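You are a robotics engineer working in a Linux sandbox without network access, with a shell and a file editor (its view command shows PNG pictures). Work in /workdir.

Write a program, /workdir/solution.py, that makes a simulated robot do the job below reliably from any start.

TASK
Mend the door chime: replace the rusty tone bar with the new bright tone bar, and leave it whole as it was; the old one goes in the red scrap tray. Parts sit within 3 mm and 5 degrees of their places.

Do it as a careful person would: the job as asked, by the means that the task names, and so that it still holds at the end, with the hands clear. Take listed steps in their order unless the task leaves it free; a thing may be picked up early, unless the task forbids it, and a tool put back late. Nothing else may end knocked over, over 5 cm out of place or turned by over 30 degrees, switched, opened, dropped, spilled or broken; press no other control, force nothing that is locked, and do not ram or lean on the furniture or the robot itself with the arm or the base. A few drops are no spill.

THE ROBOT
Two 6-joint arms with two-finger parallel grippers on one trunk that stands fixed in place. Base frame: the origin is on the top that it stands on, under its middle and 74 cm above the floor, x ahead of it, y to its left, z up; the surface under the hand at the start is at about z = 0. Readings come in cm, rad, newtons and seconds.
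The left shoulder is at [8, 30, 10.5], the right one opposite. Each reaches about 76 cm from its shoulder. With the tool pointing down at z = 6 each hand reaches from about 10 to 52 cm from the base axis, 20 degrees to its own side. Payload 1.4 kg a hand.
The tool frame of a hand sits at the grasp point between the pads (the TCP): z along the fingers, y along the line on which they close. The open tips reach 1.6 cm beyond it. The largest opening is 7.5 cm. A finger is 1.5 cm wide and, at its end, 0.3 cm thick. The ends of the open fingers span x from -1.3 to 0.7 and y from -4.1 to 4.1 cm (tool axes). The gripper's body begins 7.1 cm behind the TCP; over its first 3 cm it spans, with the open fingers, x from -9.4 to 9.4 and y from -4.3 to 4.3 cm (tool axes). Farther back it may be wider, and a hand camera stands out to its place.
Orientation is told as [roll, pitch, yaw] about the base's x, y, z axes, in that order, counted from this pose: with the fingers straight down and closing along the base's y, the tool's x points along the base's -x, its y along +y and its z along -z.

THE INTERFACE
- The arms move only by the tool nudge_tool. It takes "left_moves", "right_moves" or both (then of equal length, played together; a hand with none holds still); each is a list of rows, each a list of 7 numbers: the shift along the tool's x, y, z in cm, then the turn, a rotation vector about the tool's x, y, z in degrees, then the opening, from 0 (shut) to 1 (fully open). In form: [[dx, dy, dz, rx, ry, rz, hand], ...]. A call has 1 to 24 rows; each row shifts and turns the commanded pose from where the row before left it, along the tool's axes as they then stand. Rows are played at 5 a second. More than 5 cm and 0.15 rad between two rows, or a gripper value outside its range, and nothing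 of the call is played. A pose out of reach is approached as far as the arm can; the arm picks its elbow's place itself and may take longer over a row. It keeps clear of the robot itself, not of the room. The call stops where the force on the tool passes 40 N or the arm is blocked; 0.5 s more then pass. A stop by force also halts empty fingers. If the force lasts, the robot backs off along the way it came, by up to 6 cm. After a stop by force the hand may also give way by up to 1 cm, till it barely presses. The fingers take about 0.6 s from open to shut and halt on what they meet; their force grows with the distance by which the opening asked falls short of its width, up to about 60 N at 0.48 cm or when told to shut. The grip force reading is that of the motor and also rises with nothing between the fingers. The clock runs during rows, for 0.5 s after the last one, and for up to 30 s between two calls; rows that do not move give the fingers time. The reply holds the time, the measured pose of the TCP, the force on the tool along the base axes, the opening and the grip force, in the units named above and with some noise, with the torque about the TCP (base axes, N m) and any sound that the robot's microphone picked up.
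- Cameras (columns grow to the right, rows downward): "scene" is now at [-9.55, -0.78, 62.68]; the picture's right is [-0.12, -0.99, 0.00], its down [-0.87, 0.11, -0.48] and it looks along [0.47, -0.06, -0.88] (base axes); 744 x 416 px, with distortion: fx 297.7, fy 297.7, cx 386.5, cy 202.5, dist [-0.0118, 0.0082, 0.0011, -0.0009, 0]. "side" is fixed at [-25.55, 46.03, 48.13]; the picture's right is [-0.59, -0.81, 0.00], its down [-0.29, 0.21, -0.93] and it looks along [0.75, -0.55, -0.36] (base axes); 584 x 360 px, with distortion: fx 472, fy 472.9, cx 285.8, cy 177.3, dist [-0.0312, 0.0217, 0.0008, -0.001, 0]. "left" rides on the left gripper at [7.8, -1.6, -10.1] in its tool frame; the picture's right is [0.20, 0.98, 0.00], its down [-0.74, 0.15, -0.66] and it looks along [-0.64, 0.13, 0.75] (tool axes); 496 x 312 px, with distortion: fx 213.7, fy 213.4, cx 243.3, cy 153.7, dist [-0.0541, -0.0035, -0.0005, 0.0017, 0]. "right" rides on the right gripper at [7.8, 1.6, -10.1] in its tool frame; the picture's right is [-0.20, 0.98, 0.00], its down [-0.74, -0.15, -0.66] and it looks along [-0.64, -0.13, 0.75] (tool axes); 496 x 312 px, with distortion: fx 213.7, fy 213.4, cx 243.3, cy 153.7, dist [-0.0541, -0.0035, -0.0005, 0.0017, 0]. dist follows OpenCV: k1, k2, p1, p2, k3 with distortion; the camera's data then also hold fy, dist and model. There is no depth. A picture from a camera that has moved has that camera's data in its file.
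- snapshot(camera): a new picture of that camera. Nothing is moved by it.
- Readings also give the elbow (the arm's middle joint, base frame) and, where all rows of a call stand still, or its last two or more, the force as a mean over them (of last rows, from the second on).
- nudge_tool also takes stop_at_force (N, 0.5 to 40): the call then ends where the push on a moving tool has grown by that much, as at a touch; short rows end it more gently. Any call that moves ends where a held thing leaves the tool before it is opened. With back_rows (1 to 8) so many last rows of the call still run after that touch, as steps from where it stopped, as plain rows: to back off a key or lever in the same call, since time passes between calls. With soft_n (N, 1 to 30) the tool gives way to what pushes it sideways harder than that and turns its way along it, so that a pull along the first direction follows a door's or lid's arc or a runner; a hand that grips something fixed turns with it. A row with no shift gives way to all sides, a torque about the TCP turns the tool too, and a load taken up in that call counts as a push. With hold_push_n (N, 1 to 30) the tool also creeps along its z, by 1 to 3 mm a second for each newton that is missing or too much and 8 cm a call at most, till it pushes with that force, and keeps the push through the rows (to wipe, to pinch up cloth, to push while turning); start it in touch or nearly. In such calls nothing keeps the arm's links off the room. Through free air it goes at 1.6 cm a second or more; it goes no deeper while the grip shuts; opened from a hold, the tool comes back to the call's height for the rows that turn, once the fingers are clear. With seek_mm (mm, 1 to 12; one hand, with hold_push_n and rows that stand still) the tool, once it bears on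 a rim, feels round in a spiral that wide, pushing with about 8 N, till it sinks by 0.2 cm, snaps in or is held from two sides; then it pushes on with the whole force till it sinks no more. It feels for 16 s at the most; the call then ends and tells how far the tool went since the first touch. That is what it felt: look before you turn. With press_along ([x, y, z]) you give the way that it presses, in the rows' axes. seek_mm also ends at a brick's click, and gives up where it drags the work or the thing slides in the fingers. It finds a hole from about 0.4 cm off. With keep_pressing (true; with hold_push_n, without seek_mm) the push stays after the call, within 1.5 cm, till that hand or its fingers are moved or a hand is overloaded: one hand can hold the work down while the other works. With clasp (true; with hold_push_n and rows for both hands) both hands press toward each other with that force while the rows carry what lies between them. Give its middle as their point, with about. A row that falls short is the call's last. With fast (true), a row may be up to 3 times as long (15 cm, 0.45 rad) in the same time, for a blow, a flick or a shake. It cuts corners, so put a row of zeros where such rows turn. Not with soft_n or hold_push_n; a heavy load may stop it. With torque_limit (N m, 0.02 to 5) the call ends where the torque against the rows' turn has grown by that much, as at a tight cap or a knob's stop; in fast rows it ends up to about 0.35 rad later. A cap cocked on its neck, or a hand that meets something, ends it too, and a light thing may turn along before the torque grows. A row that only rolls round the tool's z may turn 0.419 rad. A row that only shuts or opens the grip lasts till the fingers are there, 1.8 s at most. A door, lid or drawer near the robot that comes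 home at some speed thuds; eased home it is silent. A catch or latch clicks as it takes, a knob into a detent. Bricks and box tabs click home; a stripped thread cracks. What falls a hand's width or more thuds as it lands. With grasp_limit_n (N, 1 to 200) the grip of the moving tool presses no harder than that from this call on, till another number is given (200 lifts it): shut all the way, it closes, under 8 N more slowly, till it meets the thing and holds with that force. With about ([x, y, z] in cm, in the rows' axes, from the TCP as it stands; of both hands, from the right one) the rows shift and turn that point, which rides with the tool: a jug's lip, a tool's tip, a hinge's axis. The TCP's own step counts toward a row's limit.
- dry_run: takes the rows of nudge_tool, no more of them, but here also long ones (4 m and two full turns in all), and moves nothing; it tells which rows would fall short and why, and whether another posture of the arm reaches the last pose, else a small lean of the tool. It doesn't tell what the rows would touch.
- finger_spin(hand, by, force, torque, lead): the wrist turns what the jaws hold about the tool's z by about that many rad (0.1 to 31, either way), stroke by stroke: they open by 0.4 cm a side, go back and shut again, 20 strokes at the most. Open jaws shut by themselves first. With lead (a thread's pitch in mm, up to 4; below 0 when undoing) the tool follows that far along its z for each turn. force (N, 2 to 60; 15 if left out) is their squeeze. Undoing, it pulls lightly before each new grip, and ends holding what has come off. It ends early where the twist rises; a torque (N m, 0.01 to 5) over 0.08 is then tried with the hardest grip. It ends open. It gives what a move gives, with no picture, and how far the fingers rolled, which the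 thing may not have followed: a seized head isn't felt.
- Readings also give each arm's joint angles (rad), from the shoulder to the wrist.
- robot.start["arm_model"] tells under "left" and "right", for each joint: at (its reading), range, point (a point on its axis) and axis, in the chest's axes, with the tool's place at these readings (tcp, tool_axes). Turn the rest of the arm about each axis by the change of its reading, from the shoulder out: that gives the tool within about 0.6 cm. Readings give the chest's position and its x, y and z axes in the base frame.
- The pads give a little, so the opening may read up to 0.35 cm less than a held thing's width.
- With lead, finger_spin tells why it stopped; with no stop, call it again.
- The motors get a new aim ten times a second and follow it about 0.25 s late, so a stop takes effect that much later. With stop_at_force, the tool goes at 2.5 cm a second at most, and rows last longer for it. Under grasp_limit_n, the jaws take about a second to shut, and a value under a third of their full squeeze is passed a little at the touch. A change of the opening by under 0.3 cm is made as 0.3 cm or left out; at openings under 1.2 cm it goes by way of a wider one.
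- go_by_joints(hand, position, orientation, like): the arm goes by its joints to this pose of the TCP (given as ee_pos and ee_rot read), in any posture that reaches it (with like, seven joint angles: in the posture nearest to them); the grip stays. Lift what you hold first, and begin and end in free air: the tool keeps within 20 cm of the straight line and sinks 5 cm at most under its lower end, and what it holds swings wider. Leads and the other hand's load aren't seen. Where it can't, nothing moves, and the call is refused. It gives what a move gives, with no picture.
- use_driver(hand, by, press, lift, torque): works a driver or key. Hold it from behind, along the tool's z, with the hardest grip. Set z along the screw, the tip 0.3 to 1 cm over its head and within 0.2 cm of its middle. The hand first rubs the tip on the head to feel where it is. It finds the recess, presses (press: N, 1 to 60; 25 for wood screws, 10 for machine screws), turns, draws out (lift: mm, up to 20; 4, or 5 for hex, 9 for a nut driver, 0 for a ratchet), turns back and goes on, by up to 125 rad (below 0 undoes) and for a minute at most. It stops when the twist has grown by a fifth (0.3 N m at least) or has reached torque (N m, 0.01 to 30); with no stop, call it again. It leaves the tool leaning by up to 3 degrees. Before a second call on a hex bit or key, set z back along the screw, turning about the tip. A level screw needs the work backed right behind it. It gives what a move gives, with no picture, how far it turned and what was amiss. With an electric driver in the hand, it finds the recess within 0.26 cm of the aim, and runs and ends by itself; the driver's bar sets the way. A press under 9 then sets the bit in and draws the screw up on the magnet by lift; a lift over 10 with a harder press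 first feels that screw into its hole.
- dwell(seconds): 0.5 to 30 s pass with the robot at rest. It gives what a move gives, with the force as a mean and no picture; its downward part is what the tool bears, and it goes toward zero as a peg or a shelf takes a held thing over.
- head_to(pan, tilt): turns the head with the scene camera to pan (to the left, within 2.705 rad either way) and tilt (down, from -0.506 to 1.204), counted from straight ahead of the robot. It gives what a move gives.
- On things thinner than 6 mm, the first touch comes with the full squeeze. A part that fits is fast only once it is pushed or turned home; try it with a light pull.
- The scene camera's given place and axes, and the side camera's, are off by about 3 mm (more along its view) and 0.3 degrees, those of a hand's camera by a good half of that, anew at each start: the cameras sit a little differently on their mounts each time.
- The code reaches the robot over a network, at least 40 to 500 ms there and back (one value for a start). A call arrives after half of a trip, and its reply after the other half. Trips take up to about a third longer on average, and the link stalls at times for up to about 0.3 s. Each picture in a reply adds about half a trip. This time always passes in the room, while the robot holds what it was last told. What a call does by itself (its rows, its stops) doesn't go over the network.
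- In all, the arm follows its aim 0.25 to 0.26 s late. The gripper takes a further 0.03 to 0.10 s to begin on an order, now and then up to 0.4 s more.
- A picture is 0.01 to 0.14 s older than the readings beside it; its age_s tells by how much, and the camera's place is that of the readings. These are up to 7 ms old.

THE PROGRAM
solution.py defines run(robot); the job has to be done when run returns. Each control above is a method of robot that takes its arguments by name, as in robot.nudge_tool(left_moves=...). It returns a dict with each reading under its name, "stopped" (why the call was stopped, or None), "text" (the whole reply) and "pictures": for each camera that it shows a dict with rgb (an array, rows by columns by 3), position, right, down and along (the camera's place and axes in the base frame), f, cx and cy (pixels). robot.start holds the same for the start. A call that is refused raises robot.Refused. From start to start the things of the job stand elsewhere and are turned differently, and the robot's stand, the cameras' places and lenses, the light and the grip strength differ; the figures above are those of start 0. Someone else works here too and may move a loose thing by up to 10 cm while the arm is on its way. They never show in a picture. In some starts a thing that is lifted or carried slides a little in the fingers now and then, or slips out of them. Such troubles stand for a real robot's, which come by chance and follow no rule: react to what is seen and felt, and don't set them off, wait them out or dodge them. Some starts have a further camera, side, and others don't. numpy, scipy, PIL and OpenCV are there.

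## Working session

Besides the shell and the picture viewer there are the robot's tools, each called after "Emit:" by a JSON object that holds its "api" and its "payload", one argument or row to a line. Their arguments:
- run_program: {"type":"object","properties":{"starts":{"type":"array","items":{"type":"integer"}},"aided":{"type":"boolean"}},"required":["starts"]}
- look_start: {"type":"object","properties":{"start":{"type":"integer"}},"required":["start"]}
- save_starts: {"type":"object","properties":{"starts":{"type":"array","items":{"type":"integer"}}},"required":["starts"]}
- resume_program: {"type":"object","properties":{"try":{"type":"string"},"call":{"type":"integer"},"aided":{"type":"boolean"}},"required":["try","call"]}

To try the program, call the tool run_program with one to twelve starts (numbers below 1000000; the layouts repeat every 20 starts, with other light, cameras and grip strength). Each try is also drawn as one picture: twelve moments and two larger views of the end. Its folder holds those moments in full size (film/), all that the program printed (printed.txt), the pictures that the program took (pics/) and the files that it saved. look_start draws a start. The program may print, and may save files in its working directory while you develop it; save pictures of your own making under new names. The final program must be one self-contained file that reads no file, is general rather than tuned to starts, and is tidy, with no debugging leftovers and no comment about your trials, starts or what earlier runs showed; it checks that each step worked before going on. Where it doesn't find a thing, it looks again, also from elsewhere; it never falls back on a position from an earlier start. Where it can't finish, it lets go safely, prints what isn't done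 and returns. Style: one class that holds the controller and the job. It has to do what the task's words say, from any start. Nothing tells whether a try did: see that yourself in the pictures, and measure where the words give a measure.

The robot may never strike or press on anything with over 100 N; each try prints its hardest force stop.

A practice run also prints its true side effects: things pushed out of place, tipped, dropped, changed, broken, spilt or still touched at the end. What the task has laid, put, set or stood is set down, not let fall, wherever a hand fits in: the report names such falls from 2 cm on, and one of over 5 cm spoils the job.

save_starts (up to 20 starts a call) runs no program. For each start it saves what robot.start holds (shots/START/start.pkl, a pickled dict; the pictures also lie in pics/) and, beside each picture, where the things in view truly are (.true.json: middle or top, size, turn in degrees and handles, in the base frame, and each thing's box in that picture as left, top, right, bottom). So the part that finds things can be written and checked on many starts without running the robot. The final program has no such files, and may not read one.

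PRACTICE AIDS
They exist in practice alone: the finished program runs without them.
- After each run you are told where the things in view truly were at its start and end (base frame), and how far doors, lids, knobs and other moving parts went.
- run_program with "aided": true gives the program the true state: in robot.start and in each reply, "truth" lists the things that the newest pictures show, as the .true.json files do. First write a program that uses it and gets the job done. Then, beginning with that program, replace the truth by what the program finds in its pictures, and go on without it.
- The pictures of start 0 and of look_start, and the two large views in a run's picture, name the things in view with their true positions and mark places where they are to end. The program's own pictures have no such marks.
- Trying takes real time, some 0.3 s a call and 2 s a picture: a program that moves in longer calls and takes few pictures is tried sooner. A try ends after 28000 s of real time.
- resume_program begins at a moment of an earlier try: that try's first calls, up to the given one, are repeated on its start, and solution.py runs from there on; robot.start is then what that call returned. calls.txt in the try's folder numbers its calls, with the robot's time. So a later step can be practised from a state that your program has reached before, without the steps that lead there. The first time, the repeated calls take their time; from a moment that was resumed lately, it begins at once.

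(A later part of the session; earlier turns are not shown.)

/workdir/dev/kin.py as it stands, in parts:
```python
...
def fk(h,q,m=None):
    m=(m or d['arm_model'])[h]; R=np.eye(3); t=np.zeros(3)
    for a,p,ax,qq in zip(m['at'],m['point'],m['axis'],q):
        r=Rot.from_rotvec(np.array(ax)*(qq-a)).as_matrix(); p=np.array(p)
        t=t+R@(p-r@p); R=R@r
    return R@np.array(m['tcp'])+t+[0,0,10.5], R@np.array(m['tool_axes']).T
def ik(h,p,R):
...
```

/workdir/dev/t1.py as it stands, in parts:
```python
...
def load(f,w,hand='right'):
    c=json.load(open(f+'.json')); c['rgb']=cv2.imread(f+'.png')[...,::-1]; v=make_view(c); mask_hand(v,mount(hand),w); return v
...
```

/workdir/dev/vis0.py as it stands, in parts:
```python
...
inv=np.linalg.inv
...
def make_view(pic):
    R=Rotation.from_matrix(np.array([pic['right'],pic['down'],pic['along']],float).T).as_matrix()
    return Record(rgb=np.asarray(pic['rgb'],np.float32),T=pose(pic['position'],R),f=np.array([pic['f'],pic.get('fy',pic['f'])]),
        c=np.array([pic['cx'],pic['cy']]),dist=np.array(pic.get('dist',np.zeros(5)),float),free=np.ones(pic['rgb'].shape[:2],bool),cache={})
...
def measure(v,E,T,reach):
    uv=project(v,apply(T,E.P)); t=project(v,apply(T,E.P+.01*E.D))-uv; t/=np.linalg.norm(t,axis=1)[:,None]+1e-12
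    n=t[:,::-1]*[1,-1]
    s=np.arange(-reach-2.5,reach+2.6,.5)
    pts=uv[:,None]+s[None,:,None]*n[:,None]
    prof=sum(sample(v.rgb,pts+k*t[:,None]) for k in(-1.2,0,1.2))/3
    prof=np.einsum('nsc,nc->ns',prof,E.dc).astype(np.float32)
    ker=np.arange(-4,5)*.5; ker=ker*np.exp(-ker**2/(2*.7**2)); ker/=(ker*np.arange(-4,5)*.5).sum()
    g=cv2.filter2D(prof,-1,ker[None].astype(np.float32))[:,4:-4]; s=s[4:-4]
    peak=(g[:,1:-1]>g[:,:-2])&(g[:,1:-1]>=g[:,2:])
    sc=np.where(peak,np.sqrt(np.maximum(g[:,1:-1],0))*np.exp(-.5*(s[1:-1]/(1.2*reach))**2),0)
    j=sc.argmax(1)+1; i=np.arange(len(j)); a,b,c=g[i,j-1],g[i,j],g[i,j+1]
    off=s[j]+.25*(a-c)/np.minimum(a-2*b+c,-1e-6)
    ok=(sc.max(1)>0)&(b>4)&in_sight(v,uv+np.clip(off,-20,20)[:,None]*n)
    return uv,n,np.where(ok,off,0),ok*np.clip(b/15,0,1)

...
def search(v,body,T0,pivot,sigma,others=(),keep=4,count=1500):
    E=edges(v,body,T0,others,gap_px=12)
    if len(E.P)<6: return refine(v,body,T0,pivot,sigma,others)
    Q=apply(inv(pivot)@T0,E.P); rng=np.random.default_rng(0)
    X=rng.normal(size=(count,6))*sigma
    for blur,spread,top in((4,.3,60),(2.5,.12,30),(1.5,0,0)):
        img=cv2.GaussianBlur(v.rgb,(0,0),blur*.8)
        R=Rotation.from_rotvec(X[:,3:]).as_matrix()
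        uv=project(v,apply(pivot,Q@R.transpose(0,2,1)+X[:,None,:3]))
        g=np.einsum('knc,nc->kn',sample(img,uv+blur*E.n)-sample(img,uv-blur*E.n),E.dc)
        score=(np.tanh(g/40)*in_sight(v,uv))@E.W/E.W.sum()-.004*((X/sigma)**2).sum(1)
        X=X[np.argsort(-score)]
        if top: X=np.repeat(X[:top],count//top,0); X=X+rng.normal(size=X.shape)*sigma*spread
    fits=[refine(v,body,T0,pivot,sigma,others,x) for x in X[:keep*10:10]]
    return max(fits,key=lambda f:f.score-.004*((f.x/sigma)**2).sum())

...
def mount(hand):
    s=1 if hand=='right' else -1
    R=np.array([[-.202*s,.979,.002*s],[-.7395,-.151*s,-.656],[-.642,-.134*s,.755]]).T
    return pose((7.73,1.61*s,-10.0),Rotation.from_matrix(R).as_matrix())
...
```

View /tmp/a.png

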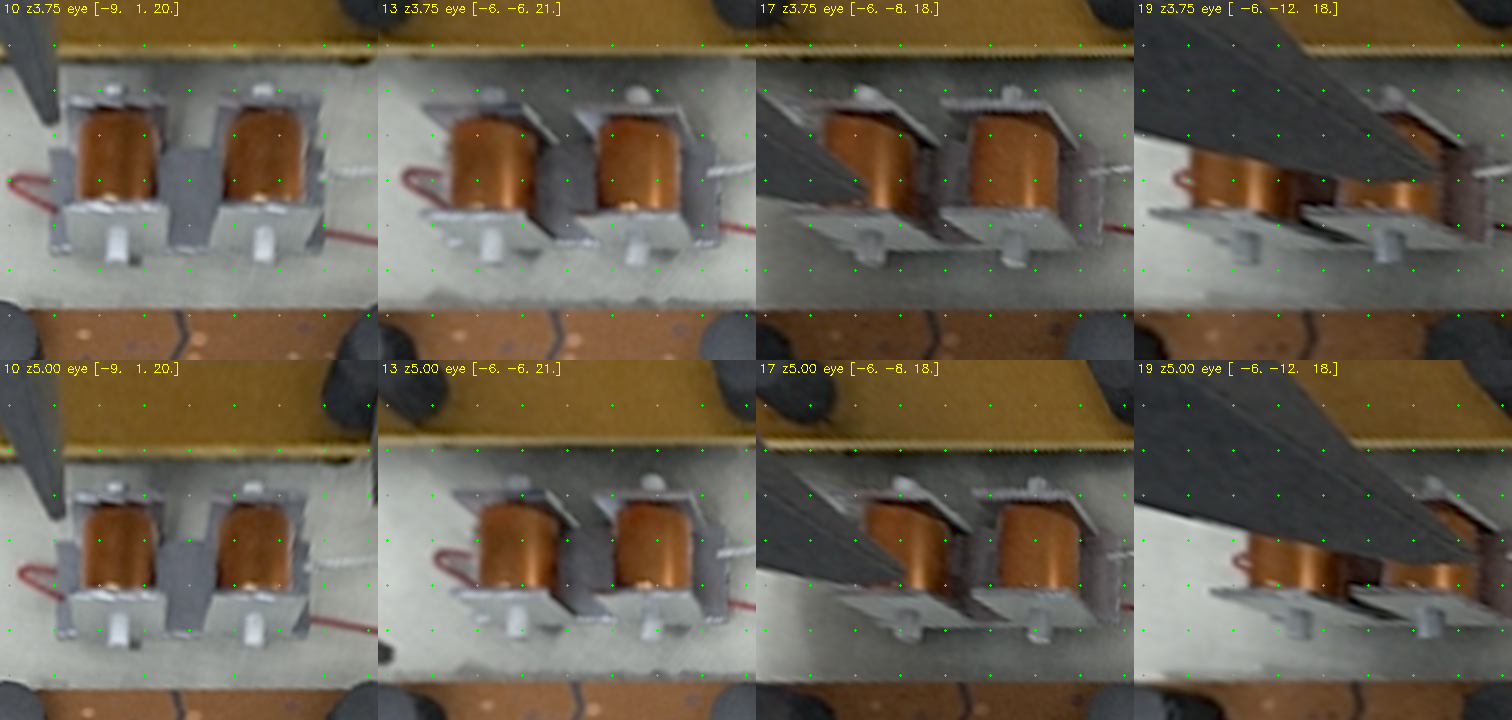

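```bash
mkdir -p /workdir/src; cd /workdir; cat > src/a_geom.py <<'EOF'
"""Mend the door chime: cover off, keepers off, rusty bar to the scrap tray, then all back with the bright bar.

Lengths are in cm, poses are 4 x 4 matrices in the base frame. Things are found by fitting the edges of simple
solid models to the pictures; the same fits keep correcting the arms' readings.
"""
from types import SimpleNamespace as Record

import cv2
import numpy as np
from numpy.linalg import inv, norm
from scipy.spatial.transform import Rotation

# ------------------------------------------------------------------------------------------------ geometry

FINGERS_DOWN = np.diag([-1.0, 1.0, -1.0])


def pose(position=(0, 0, 0), axes=None):
    T = np.eye(4)
    T[:3, 3] = position
    if axes is not None:
        T[:3, :3] = axes
    return T


def flat_pose(position, yaw):
    return pose(position, Rotation.from_euler("z", yaw).as_matrix())


def yaw_of(T):
    """Heading of a thing, told by its long (y) axis."""
    return np.arctan2(-T[0, 1], T[1, 1])


def lean_of(T):
    """Angle in degrees between a thing's z axis and the vertical."""
    return np.degrees(np.arccos(np.clip(T[2, 2], -1, 1)))


def raised(T, height):
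    return pose((0, 0, height)) @ T


def apply(T, points):
    return np.asarray(points, float) @ T[:3, :3].T + T[:3, 3]


def twist(x):
    """The pose for a shift x[:3] and a rotation vector x[3:]."""
    return pose(x[:3], Rotation.from_rotvec(x[3:]).as_matrix())


def untwist(T):
    return np.r_[T[:3, 3], Rotation.from_matrix(T[:3, :3]).as_rotvec()]


def spread(shifts, degrees):
    """Covariance of a twist from its standard deviations."""
    return np.diag(np.r_[shifts, np.radians(degrees)] ** 2)

EOF
cat > src/b_model.py <<'EOF'

# -------------------------------------------------------------------------------------------------- models

TABLE, WOOD, SLATE, CREAM = (70, 100, 140), (165, 132, 82), (62, 74, 72), (175, 175, 163)
WHITE, RUBBER, BRASS, RUST = (195, 195, 200), (42, 42, 46), (125, 88, 18), (105, 55, 28)
STEEL, ZINC, RED = (190, 190, 200), (125, 125, 130), (160, 28, 38)


def block(half_x, half_y, z, colour, at=(0, 0), top=1.0, foot=0.0):
    """A box; top and foot weigh its upper edges and, where a side is in view, its lower ones."""
    return Record(low=np.array([at[0] - half_x, at[1] - half_y, z[0]], float), radius=0.0, top=top, foot=foot,
                  high=np.array([at[0] + half_x, at[1] + half_y, z[1]], float), colour=np.array(colour, float))


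def post(radius, z, colour, at=(0, 0), top=1.0, foot=0.0):
    """An upright cylinder."""
    solid = block(radius, radius, z, colour, at, top, foot)
    solid.radius = radius
    return solid


BOARD_TOP, PLATE_TOP, BASE_TOP, BAR_SEAT, PIN_TOP = 1.2, 1.9, 2.5, 3.6, 5.0
BAR_THICKNESS, BAR_X, PIN_Y, COVER_ROOF = 0.3, -4.0, 4.0, 4.2

# What never moves, in the chime's frame: origin on the table under its middle, y along the bars.
BENCH = [
    block(60, 90, (-1, 0), TABLE, top=0),
    block(13.2, 34.9, (0, BOARD_TOP), WOOD, (4, 0), top=0.5),
    block(8.5, 14.5, (BOARD_TOP, PLATE_TOP), SLATE),
    block(2.5, 0.9, (PLATE_TOP, 2.8), BRASS, (0, -12.6), top=0.2),
    block(6.0, 9.47, (PLATE_TOP, BASE_TOP), CREAM),
    block(1.3, 2.8, (BASE_TOP, 5.0), ZINC, top=0),
    block(1.1, 8.0, (BAR_SEAT, 3.9), BRASS, (-BAR_X, 0)),
    *(post(0.78, (3.9, 5.3), RUBBER, (-BAR_X, y), top=0.3) for y in (-PIN_Y, PIN_Y)),
    *(post(0.25, (BAR_SEAT, PIN_TOP), ZINC, (BAR_X, y), top=0) for y in (-PIN_Y, PIN_Y)),
]

# The loose things, each with its origin in the middle of its underside.
COVER = [
    block(6.43, 9.92, (0, COVER_ROOF), WHITE, top=0.4),
    block(1.8, 6.9, (COVER_ROOF, 5.6), WHITE, top=0),
    block(0.3, 6.0, (5.6, 5.62), BRASS),
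    *(block(0.12, 8.5, (COVER_ROOF, COVER_ROOF + 0.01), RUBBER, (side * (2.8 + 0.8 * i), 0))
      for side in (-1, 1) for i in range(4)),
]
KEEPER = [post(0.78, (0, 1.4), RUBBER, foot=0.7)]
RUSTY_BAR = [block(1.1, 6.75, (0, BAR_THICKNESS), RUST, foot=0.6)]
BRIGHT_BAR = [
    block(1.1, 6.75, (0, BAR_THICKNESS), STEEL, foot=0.2),
    *(post(0.38, (BAR_THICKNESS, BAR_THICKNESS + 0.01), (70, 60, 45), (0, y), top=0.2) for y in (-PIN_Y, PIN_Y)),
]
TRAY = [block(5.5, 8.5, (0, 3.0), RED, foot=0.3)]

# The hand, in the tool frame. The finger is the one at +y, measured from its gripping face.
FINGERTIP = np.array([0.2, 0.0, 1.6])
FINGER_EDGES = np.array([[(0.70, 0.31, 1.06), (0.69, 0.64, -0.75)], [(0.69, 0.88, -1.56), (0.67, 2.11, -4.47)],
                         [(-3.90, 0.12, -2.28), (-1.60, -0.02, 0.20)]])
FINGER_HULL = np.array([(0.7, 0, 1.6), (-0.3, 0, 1.6), (0.7, 0.3, 1.55), (0.7, 0.8, -1), (0.7, 2.5, -5.3),
                        (0.7, 2.5, -7), (0.7, 0, -7), (-5.0, 0.1, -3.6), (-4.4, 2.5, -6.3), (-4.4, 0, -7)])
PALM_HULL = np.array([(x, y, z) for x in (-3, 0.8) for y in (-4.8, 4.8) for z in (-6.4, -9)])

EOF
cat > src/c_vision.py <<'EOF'

# -------------------------------------------------------------------------------------------------- vision

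def make_view(picture):
    """A picture with its lens data; `camera` is the camera's pose, `free` masks out the robot's own hand."""
    axes = np.array([picture["right"], picture["down"], picture["along"]], float).T
    return Record(rgb=np.asarray(picture["rgb"], np.float32), free=np.ones(picture["rgb"].shape[:2], bool),
                  camera=pose(picture["position"], Rotation.from_matrix(axes).as_matrix()), gain=np.ones(3),
                  focal=np.array([picture["f"], picture.get("fy", picture["f"])]),
                  centre=np.array([picture["cx"], picture["cy"]]),
                  dist=np.array(picture.get("dist", np.zeros(5)), float))


def project(view, points):
    """Pixels of points given in the camera's frame."""
    z = np.maximum(points[..., 2], 0.5)
    x, y = np.clip(points[..., 0] / z, -1.7, 1.7), np.clip(points[..., 1] / z, -1.2, 1.2)
    k1, k2, p1, p2, k3 = view.dist
    r = x * x + y * y
    radial = 1 + r * (k1 + r * (k2 + r * k3))
    bent = [x * radial + 2 * p1 * x * y + p2 * (r + 2 * x * x), y * radial + p1 * (r + 2 * y * y) + 2 * p2 * x * y]
    return np.stack(bent, -1) * view.focal + view.centre


def rays(view, pixels):
    """Lines of sight, in the camera's frame and scaled to depth 1."""
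    K = np.array([[view.focal[0], 0, view.centre[0]], [0, view.focal[1], view.centre[1]], [0, 0, 1]])
    flat = cv2.undistortPoints(np.asarray(pixels, float).reshape(-1, 1, 2), K, view.dist)[:, 0]
    return np.c_[flat, np.ones(len(flat))]


def sample(image, pixels):
    """Values of an image at a two-dimensional array of pixels."""
    pixels = pixels.astype(np.float32)
    return cv2.remap(image, pixels[..., 0], pixels[..., 1], cv2.INTER_LINEAR, borderMode=cv2.BORDER_REPLICATE)


def in_sight(view, pixels, border=3):
    height, width = view.free.shape
    u, v = np.rint(pixels[..., 0]).astype(int), np.rint(pixels[..., 1]).astype(int)
    inside = (u >= border) & (u < width - border) & (v >= border) & (v < height - border)
    return inside & view.free[np.clip(v, 0, height - 1), np.clip(u, 0, width - 1)]


def mask_hand(view, mount, width):
    """Marks the pixels that the camera's own gripper covers."""
    covered = np.zeros(view.free.shape, np.uint8)
    for hull in [PALM_HULL] + [(FINGER_HULL + [0, width / 2, 0]) * [1, side, 1] for side in (-1, 1)]:
        corners = np.rint(project(view, apply(inv(mount), hull))).astype(np.int32)
        cv2.fillConvexPoly(covered, cv2.convexHull(corners), 1)
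    view.free = cv2.dilate(covered, np.ones((5, 5), np.uint8)) == 0


def cast(scene, sights):
    """Depth and colour of what each line of sight meets; scene holds (body, pose in the camera's frame)."""
    depth, colour = np.full(len(sights), np.inf), np.full((len(sights), 3), np.nan)
    for body, T in scene:
        eye, ray = inv(T)[:3, 3], sights @ T[:3, :3] + 1e-12
        for solid in body:
            a, b = (solid.low - eye) / ray, (solid.high - eye) / ray
            enter, leave = np.minimum(a, b), np.maximum(a, b)
            if solid.radius:
                off = (eye - (solid.low + solid.high) / 2)[:2]
                square, half = (ray[:, :2] ** 2).sum(1), ray[:, :2] @ off
                gap = half ** 2 - square * (off @ off - solid.radius ** 2)
                root = np.sqrt(np.maximum(gap, 0))
                enter[:, :2] = np.where(gap > 0, (-half - root) / square, np.inf)[:, None]
                leave[:, :2] = ((root - half) / square)[:, None]
            t = enter.max(1)
            hit = (t > 0) & (t < leave.min(1)) & (t < depth)
            depth[hit] = t[hit]
            colour[hit] = solid.colour * np.where(enter[hit, 2] < t[hit], 0.8, 1.0)[:, None]
    return depth, colour


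def segment(a, b, gap, weight):
    """Rows of (point, direction, weight) along a straight edge."""
    a, b = np.array(a, float), np.array(b, float)
    length = norm(b - a)
    count = int(np.clip(round(length / gap), 3, 40))
    share = (np.arange(count)[:, None] + 0.5) / count
    return np.c_[a + share * (b - a), np.tile(np.r_[(b - a) / length, weight], (count, 1))]


def outline(solid, eye, gap):
    """Rows of (point, direction, weight) along a solid's outline as seen from eye."""
    (x0, y0, z0), (x1, y1, z1) = solid.low, solid.high
    painted = z1 - z0 < 0.05
    rows = []
    if solid.radius:
        middle = (solid.low + solid.high)[:2] / 2
        to_eye = eye[:2] - middle
        for angle in np.linspace(0, 2 * np.pi, 28, endpoint=False):
            out = np.array([np.cos(angle), np.sin(angle)])
            near = to_eye @ out > solid.radius
            upper = painted or near == (eye[2] < z0)
            rows.append([[*(middle + solid.radius * out), z1 if upper else z0, -out[1], out[0], 0,
                          solid.top if upper else solid.foot]])
        if not painted and norm(to_eye) > 1.2 * solid.radius:
            for side in (-1, 1):
                angle = np.arctan2(to_eye[1], to_eye[0]) + side * np.arccos(solid.radius / norm(to_eye))
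                x, y = middle + solid.radius * np.array([np.cos(angle), np.sin(angle)])
                rows.append(segment((x, y, z0), (x, y, z1), gap / 3, solid.top))
    else:
        corners = [(x0, y0), (x1, y0), (x1, y1), (x0, y1), (x0, y0)]
        for i, near in enumerate([eye[1] < y0, eye[0] > x1, eye[1] > y1, eye[0] < x0]):
            z, weight = (z0, solid.foot) if near and not painted else (z1, solid.top)
            rows.append(segment((*corners[i], z), (*corners[i + 1], z), gap, weight))
    return np.vstack(rows)


def edge_pixels(view, T, points, directions):
    """Pixels of edge points, and the unit vectors along and across the edge there."""
    pixels = project(view, apply(T, points))
    along = project(view, apply(T, points + 0.01 * directions)) - pixels
    along /= norm(along, axis=1)[:, None] + 1e-12
    return pixels, along, along[:, ::-1] * [1, -1]


def visible_edges(view, body, T, others, gap_px=7):
    """The edge points of a body that should show, each with the way the colour should change across it."""
    gap = gap_px * max(norm(T[:3, 3]), 12) / view.focal[0]
    rows = np.vstack([outline(solid, inv(T)[:3, 3], gap) for solid in body if solid.top])
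    pixels, _, across = edge_pixels(view, T, rows[:, :3], rows[:, 3:6])
    depth = apply(T, rows[:, :3])[:, 2]
    keep = in_sight(view, pixels) & (depth > 2) & (rows[:, 6] > 0)
    rows, pixels, across, depth = rows[keep], pixels[keep], across[keep], depth[keep]
    change = np.zeros((len(rows), 3))
    if len(rows):
        sights = rays(view, np.vstack([pixels, pixels + 0.6 * across, pixels - 0.6 * across]))
        met, colour = cast([(body, T), *others], sights)
        _, one_side, other_side = np.split(colour, 3)
        change = (one_side - other_side) * (met[:len(rows)] > depth - 0.15)[:, None]
    keep = norm(change, axis=1) > 30
    return Record(points=rows[keep, :3], directions=rows[keep, 3:6], weights=rows[keep, 6],
                  change=change[keep] / norm(change[keep], axis=1)[:, None])


def edge_offsets(view, edges, T, reach):
    """For each edge point: how many pixels across it the picture's edge lies, and how clear that is (0 to 1)."""
    pixels, along, across = edge_pixels(view, T, edges.points, edges.directions)
    steps = np.arange(-reach - 2.5, reach + 2.6, 0.5)
    lines = pixels[:, None] + steps[None, :, None] * across[:, None]
    colours = sum(sample(view.rgb, lines + shift * along[:, None]) for shift in (-1.2, 0, 1.2)) / 3
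    profile = np.einsum("nsc,nc->ns", colours, edges.change).astype(np.float32)
    taps = np.arange(-4, 5) * 0.5
    kernel = taps * np.exp(-taps ** 2)
    slope = cv2.filter2D(profile, -1, (kernel / (kernel @ taps))[None].astype(np.float32))[:, 4:-4]
    steps, middle = steps[5:-5], slope[:, 1:-1]
    peak = (middle > slope[:, :-2]) & (middle >= slope[:, 2:])
    merit = peak * np.sqrt(np.maximum(middle, 0)) * np.exp(-0.5 * (steps / (1.2 * reach)) ** 2)
    best, row = merit.argmax(1), np.arange(len(merit))
    a, b, c = slope[row, best], slope[row, best + 1], slope[row, best + 2]
    found = (merit.max(1) > 0) & (b > 3.5)
    offsets = found * (steps[best] + 0.25 * (a - c) / np.minimum(a - 2 * b + c, -1e-6))
    found &= in_sight(view, pixels + offsets[:, None] * across)
    return pixels, across, offsets, found * np.clip(b / 15, 0, 1)


def refine(view, edges_at, T0, pivot, cov, x=None, reaches=(6, 4, 2.5, 1.5, 1.5)):
    """Fits the pose T0 (camera's frame) to the picture's edges by a twist x about pivot, with prior covariance cov."""
    x = np.zeros(6) if x is None else x.copy()
    rest, prior = inv(pivot) @ T0, inv(cov)
    for turn, reach in enumerate(reaches):
        T = pivot @ twist(x) @ rest
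        if turn in (0, 2):
            edges = edges_at(T)
        if len(edges.points) < 6:
            return Record(T=T0, x=np.zeros(6), cov=cov, score=0.0, support=0.0)
        pixels, across, offsets, clear = edge_offsets(view, edges, T, reach)
        moved = [project(view, apply(pivot @ twist(x + 1e-4 * unit) @ rest, edges.points)) for unit in np.eye(6)]
        J = ((np.array(moved) - pixels) * across).sum(2).T / 1e-4
        step = np.zeros(6)
        for scale in np.array([0.7, 0.45, 0.3, 0.3]) * reach:
            weights = clear * edges.weights / (1 + ((offsets - J @ step) / scale) ** 2) ** 2 / 0.6 ** 2
            information = J.T @ (J * weights[:, None]) + prior
            step = np.linalg.solve(information, J.T @ (weights * offsets) - prior @ x)
        x += step
    matched = (clear > 0) & (abs(offsets - J @ step) < 1)
    support = edges.weights @ matched
    return Record(T=pivot @ twist(x) @ rest, x=x, cov=inv(information), score=support / edges.weights.sum(),
                  support=support, edges=edges, matched=matched)


def fit(view, body, T0, pivot, cov, others=(), count=1200):
    """Like refine, for a body that may lie well off T0: a random search within cov gives the starting points."""
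    def edges_at(T, gap_px=7):
        return visible_edges(view, body, T, others, gap_px)

    starts = [np.zeros(6)]
    edges = edges_at(T0, 12)
    if len(edges.points) >= 6:
        root, random = np.linalg.cholesky(cov), np.random.default_rng(0)
        points = apply(inv(pivot) @ T0, edges.points)
        across = edge_pixels(view, T0, edges.points, edges.directions)[2]
        draws = random.normal(size=(count, 6))
        for blur, scatter, survivors in ((4, 0.3, 60), (2.5, 0.12, 30), (1.5, 0, 0)):
            image, x = cv2.GaussianBlur(view.rgb, (0, 0), 0.8 * blur), draws @ root.T
            turns = Rotation.from_rotvec(x[:, 3:]).as_matrix()
            pixels = project(view, apply(pivot, points @ turns.transpose(0, 2, 1) + x[:, None, :3]))
            change = sample(image, pixels + blur * across) - sample(image, pixels - blur * across)
            contrast = np.tanh(np.einsum("knc,nc->kn", change, edges.change) / 40) * in_sight(view, pixels)
            draws = draws[np.argsort(0.004 * (draws ** 2).sum(1) - contrast @ edges.weights / edges.weights.sum())]
            if survivors:
                draws = np.repeat(draws[:survivors], count // survivors, 0) + scatter * random.normal(size=(count, 6))
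        starts += list(draws[:30:10] @ root.T)
    fits = [refine(view, edges_at, T0, pivot, cov, x) for x in starts]
    return max(fits, key=lambda one: one.score * min(1, one.support / 15) - 0.004 * one.x @ inv(cov) @ one.x)


def finger_edges(width):
    """The outline of both fingers, for finding how a hand camera sits on its mount."""
    rows = np.vstack([segment(*((ends + [0, width / 2, 0]) * [1, side, 1])[::side], 0.25, 1.0)
                      for side in (-1, 1) for ends in FINGER_EDGES])
    return Record(points=rows[:, :3], directions=rows[:, 3:6], weights=4 * rows[:, 6],
                  change=np.full((len(rows), 3), 3 ** -0.5))


def colour_gain(view, scene):
    """How much brighter each colour channel is than in the models."""
    height, width = view.free.shape
    pixels = np.stack(np.meshgrid(np.arange(6, width, 12), np.arange(6, height, 12)), -1)[view.free[6::12, 6::12]]
    depth, expected = cast(scene, rays(view, pixels))
    known = np.isfinite(depth) & (expected[:, 0] >= expected[:, 2] - 10)
    if known.sum() < 20:
        return np.ones(3)
    return np.median((view.rgb[pixels[known, 1], pixels[known, 0]] + 5) / (expected[known] + 5), axis=0)


def likeness(view, colour):
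    """For each pixel, from 0 to 1, how well it fits a colour."""
    off = np.log(cv2.GaussianBlur(view.rgb, (0, 0), 0.7) / view.gain + 12) - np.log(np.array(colour) + 12.0)
    shade = off.mean(2)
    tint = ((off - shade[..., None]) ** 2).sum(2)
    return np.exp(-tint / (2 * 0.2 ** 2) - shade ** 2 / (2 * 0.4 ** 2)).astype(np.float32)


def sweep(view, solid, level, middle, radius, yaws, count=6):
    """Likely poses of a thing of that solid's colour and plan standing at that level near middle, best first."""
    half = (solid.high - solid.low)[:2] / 2
    cell = np.clip(half[0] / 6, 0.15, 0.5)
    rim = max(0.7, 0.25 * half[0])
    reach = int((norm(half) + rim) / cell) + 1
    axis = np.arange(-int(radius / cell) - reach, int(radius / cell) + reach + 1) * cell
    x, y = np.meshgrid(middle[0] + axis, middle[1] + axis, indexing="ij")
    z = level + (0.7 * solid.high[2] if solid.radius else solid.high[2])
    pixels = project(view, apply(inv(view.camera), np.stack([x, y, np.full_like(x, z)], -1)))
    alike = np.where(in_sight(view, pixels), sample(likeness(view, solid.colour), pixels), 0.3).astype(np.float32)
    u, v = np.meshgrid(*[np.arange(-reach, reach + 1) * cell] * 2, indexing="ij")
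    scores = []
    for yaw in yaws:
        a, b = abs(u * np.cos(yaw) + v * np.sin(yaw)), abs(v * np.cos(yaw) - u * np.sin(yaw))
        beyond = np.hypot(a, b) - solid.radius if solid.radius else np.maximum(a - half[0], b - half[1])
        inner, ring = beyond < 0, (beyond > 0.4 * rim) & (beyond < 1.4 * rim)
        scores.append(cv2.filter2D(alike, -1, (inner / inner.sum() - ring / ring.sum()).astype(np.float32)))
    score, best_yaw = np.max(scores, 0), np.argmax(scores, 0)
    score[np.hypot(x - middle[0], y - middle[1]) > radius] = -1
    found = []
    while len(found) < count and score.max() > 0.15:
        at = np.unravel_index(score.argmax(), score.shape)
        found.append((score[at], flat_pose((x[at], y[at], level), yaws[best_yaw[at]])))
        score[np.hypot(x - x[at], y - y[at]) < 1.5 * half[0]] = -1
    return found


# ---------------------------------------------------------------------------------------------- arm model

def forward(model, chest, joints):
    """The tool's pose at these joint readings, its Jacobian in the tool's axes, and each joint's share of sag."""
    T, points, axes = chest, [], []
    for at, point, axis, angle in zip(model["at"], model["point"], model["axis"], joints):
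        points.append(apply(T, point))
        axes.append(T[:3, :3] @ axis)
        turn = Rotation.from_rotvec(np.array(axis) * (angle - at)).as_matrix()
        T = T @ pose(point - turn @ point, turn)
    T = T @ pose(model["tcp"], Rotation.from_matrix(np.array(model["tool_axes"]).T).as_matrix())
    swing = np.cross(axes, T[:3, 3] - np.array(points))
    return T, np.c_[swing @ T[:3, :3], axes @ T[:3, :3]].T, -swing[:, 2] / 30


def inverse(model, chest, goal, joints):
    """Joint readings that bring the tool to goal, and by how far (cm, with turns counted in) they miss it."""
    joints, limits = np.array(joints, float), np.array(model["range"], float)
    weights = np.array([1, 1, 1, 20, 20, 20.0])
    for _ in range(40):
        T, J, _ = forward(model, chest, joints)
        miss, J = untwist(inv(T) @ goal) * weights, J * weights[:, None]
        if norm(miss) < 0.01:
            break
        step = np.linalg.solve(J.T @ J + np.eye(len(joints)), J.T @ miss)
        joints = np.clip(joints + step / max(1, abs(step).max() / 0.4), limits[:, 0], limits[:, 1])
    return joints, norm(miss)


def error_map(model, chest, joints):
    """How joint offsets, sag, a shift of the base, one of the tool and loose play move the tool off its reading."""
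    T, J, sag = forward(model, chest, joints)
    return np.c_[J, J * sag, np.r_[T[:3, :3].T, np.zeros((3, 3))], np.eye(6), np.eye(6)]


PLAY = spread((0.06, 0.06, 0.05), (0.12, 0.12, 0.12))
ERROR_PRIOR = np.diag(np.r_[[0.03] * 7, [0.015] * 7, [0.7] * 3, [0.25] * 3, [0.004] * 3, np.sqrt(np.diag(PLAY))] ** 2)

EOF
cat > dev/draw.py <<'EOF'
import numpy as np,cv2
def draw(S,v,fits,sc=2,txt=''):
    im=cv2.resize(np.clip(v.rgb[...,::-1],0,255).astype('u1'),None,fx=sc,fy=sc,interpolation=cv2.INTER_CUBIC)
    for k,f in enumerate(fits):
        if not hasattr(f,'edges'): continue
        uv=S.project(v,S.apply(f.T,f.edges.points))
        for p,m in zip(uv,f.matched):
            cv2.circle(im,tuple(np.rint(((p+.5)*sc-.5)*16).astype(int)),14,((0,255,0) if k==0 else (255,255,0)) if m else (0,0,255),-1,cv2.LINE_AA,4)
    cv2.putText(im,txt,(4,im.shape[0]-6),0,.5,(0,255,255),1)
    return im
def grid(ims,nc,out='/tmp/a.png'):
    H=max(i.shape[0] for i in ims);W=max(i.shape[1] for i in ims)
    ims=[cv2.copyMakeBorder(i,0,H-i.shape[0],0,W-i.shape[1],0) for i in ims]
    while len(ims)%nc: ims.append(np.zeros_like(ims[0]))
    cv2.imwrite(out,np.vstack([np.hstack(ims[j:j+nc]) for j in range(0,len(ims),nc)]))
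EOF
cat src/a_geom.py src/b_model.py src/c_vision.py > /tmp/S.py; cat > dev/t2.py <<'EOF'
import sys,pickle,json,time; sys.path[:0]=['/tmp','dev']
import S; from S import *; from draw import *
ims=[]
for s in range(20):
    d=pickle.load(open(f'shots/{s}/start.pkl','rb')); tr={t['name']:t for t in json.load(open(f'shots/{s}/pics/000_scene.true.json'))['things']}
    v=make_view(d['pictures']['scene']); t0=time.time()
    v.gain=np.full(3,np.percentile(v.rgb.min(2),97)/np.mean(WHITE))
    c=sweep(v,COVER[0],2.0,(38,-5),40,np.radians(np.arange(-90,90,6)))
    fits=[]
    for sc,T in c[:3]:
        C=raised(T,-2); T0=inv(v.camera)@C
        body=BENCH[:4]+[Record(**{**vars(b),'low':b.low+[0,0,2],'high':b.high+[0,0,2],'top':b.top if i<3 else 0}) for i,b in enumerate(COVER)]
        fits.append(fit(v,body,T0,T0,spread((.8,.8,.3),(.3,.3,3))))
    f=max(fits,key=lambda f:f.score); C=v.camera@f.T
    out=[]
    for h in('left','right'):
        hv=make_view(d['pictures'][h]); M=inv(pose(d[h+'_ee_pos'],Rotation.from_euler('xyz',d[h+'_ee_rot']).as_matrix()@FINGERS_DOWN))@hv.camera
        g=refine(hv,lambda T:finger_edges(d[h+'_width']),inv(M),np.eye(4),spread((.1,.1,.22),(.15,.15,.15)),reaches=(6,4,3,2,1.5,1.5)); out+=[g.score.round(2),g.x[:3].round(2)]
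    print(s,[round(float(x[0]),2) for x in c[:3]],[round(float(g.score),2) for g in fits],(C[:3,3]-[*tr['chime cover']['centre'][:2],0]).round(2),np.degrees(yaw_of(C)).round(1),round(time.time()-t0,1),*out)
    if s<2: ims.append(draw(S,v,[f],2))
grid(ims,1)
EOF
python3 dev/t2.py
```

```text
0 [0.67, 0.51, 0.46] [0.9, 0.19, 0.14] [ 0.12 -0.04  0.35] 0.0 0.3 0.97 [-0.04  0.08  0.17] 0.94 [-0.05 -0.05 -0.3 ]
1 [0.71, 0.46, 0.39] [0.89, 0.15, 0.13] [0.47 0.06 0.02] 0.1 0.3 0.97 [-0.17  0.16 -0.09] 0.97 [ 0.06  0.06 -0.14]
2 [0.74, 0.56, 0.51] [0.86, 0.13, 0.13] [-0.16  0.14  0.02] -0.0 0.3 0.99 [-0.18  0.03  0.18] 0.91 [-0.11  0.01  0.01]
3 [0.69, 0.49, 0.49] [0.87, 0.13, 0.11] [-0.01  0.21  0.02] 0.2 0.2 0.99 [-0.02 -0.03 -0.44] 0.9 [-0.21 -0.13 -0.13]
4 [0.71, 0.51, 0.44] [0.9, 0.12, 0.14] [0.16 0.16 0.21] -0.1 0.3 0.99 [ 0.07  0.26 -0.41] 0.9 [ 0.03 -0.22  0.22]
5 [0.72, 0.5, 0.45] [0.9, 0.15, 0.2] [-0.65  0.1   0.13] 0.0 0.3 1.0 [ 0.01  0.02 -0.09] 0.91 [-0.14 -0.13  0.1 ]
6 [0.7, 0.48, 0.46] [0.89, 0.13, 0.19] [ 0.37  0.07 -0.03] -0.2 0.3 0.94 [-0.16  0.13 -0.26] 0.91 [-0.15 -0.   -0.  ]
7 [0.7, 0.5, 0.47] [0.85, 0.1, 0.1] [-0.23 -0.17 -0.2 ] -0.0 0.3 0.97 [-0.01  0.03 -0.3 ] 0.76 [ 0.    0.1  -0.27]
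8 [0.67, 0.5, 0.38] [0.93, 0.03, 0.24] [ 0.43 -0.12  0.41] 0.2 0.3 1.0 [-0.09  0.11 -0.18] 0.75 [-0.05  0.1   0.17]
9 [0.72, 0.48, 0.47] [0.9, 0.21, 0.15] [-0.29  0.03 -0.03] 0.1 0.3 1.0 [-0.07 -0.09 -0.56] 0.96 [-0.08 -0.02  0.09]
10 [0.75, 0.5, 0.44] [0.85, 0.16, 0.16] [ 0.29  0.3  -0.32] -0.0 0.3 0.99 [-0.03  0.15  0.12] 0.93 [-0.03  0.03  0.02]
11 [0.65, 0.47, 0.4] [0.86, 0.16, 0.09] [0.66 0.16 0.15] 0.0 0.3 0.93 [ 0.12  0.05 -0.1 ] 0.94 [ 0.01 -0.05  0.32]
12 [0.72, 0.48, 0.39] [0.93, 0.13, 0.13] [-0.54 -0.   -0.2 ] -0.3 0.3 1.0 [0.04 0.16 0.34] 0.88 [ 0.12 -0.07 -0.1 ]
13 [0.71, 0.46, 0.34] [0.91, 0.17, 0.21] [-0.28 -0.49  0.34] -0.3 0.3 1.0 [-0.21  0.02 -0.08] 1.0 [ 0.19  0.03 -0.05]
14 [0.71, 0.49, 0.43] [0.93, 0.07, 0.11] [ 0.25  0.21 -0.01] -0.1 0.3 1.0 [-0.13  0.25 -0.22] 0.96 [ 0.03 -0.01 -0.4 ]
15 [0.72, 0.53, 0.49] [0.89, 0.14, 0.16] [0.67 0.68 0.06] 0.4 0.3 0.99 [-0.04  0.12 -0.59] 0.93 [-0.02 -0.06  0.28]
16 [0.71, 0.5, 0.45] [0.87, 0.16, 0.21] [0.76 0.15 0.11] -0.1 0.3 1.0 [ 0.04 -0.02 -0.3 ] 0.91 [-0.05 -0.17  0.25]
17 [0.71, 0.52, 0.49] [0.88, 0.23, 0.24] [ 0.38 -0.04  0.08] 0.0 0.3 0.99 [ 0.11  0.07 -0.13] 0.87 [-0.06  0.11 -0.23]
18 [0.71, 0.49, 0.46] [0.88, 0.15, 0.15] [ 0.04  0.15 -0.07] 0.2 0.3 1.0 [ 0.23 -0.04 -0.46] 0.91 [-0.06  0.02  0.23]
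19 [0.71, 0.5, 0.47] [0.9, 0.17, 0.16] [ 0.39 -0.32 -0.15] -0.2 0.3 0.97 [ 0.05  0.11 -0.33] 0.88 [0.07 0.08 0.16]
```

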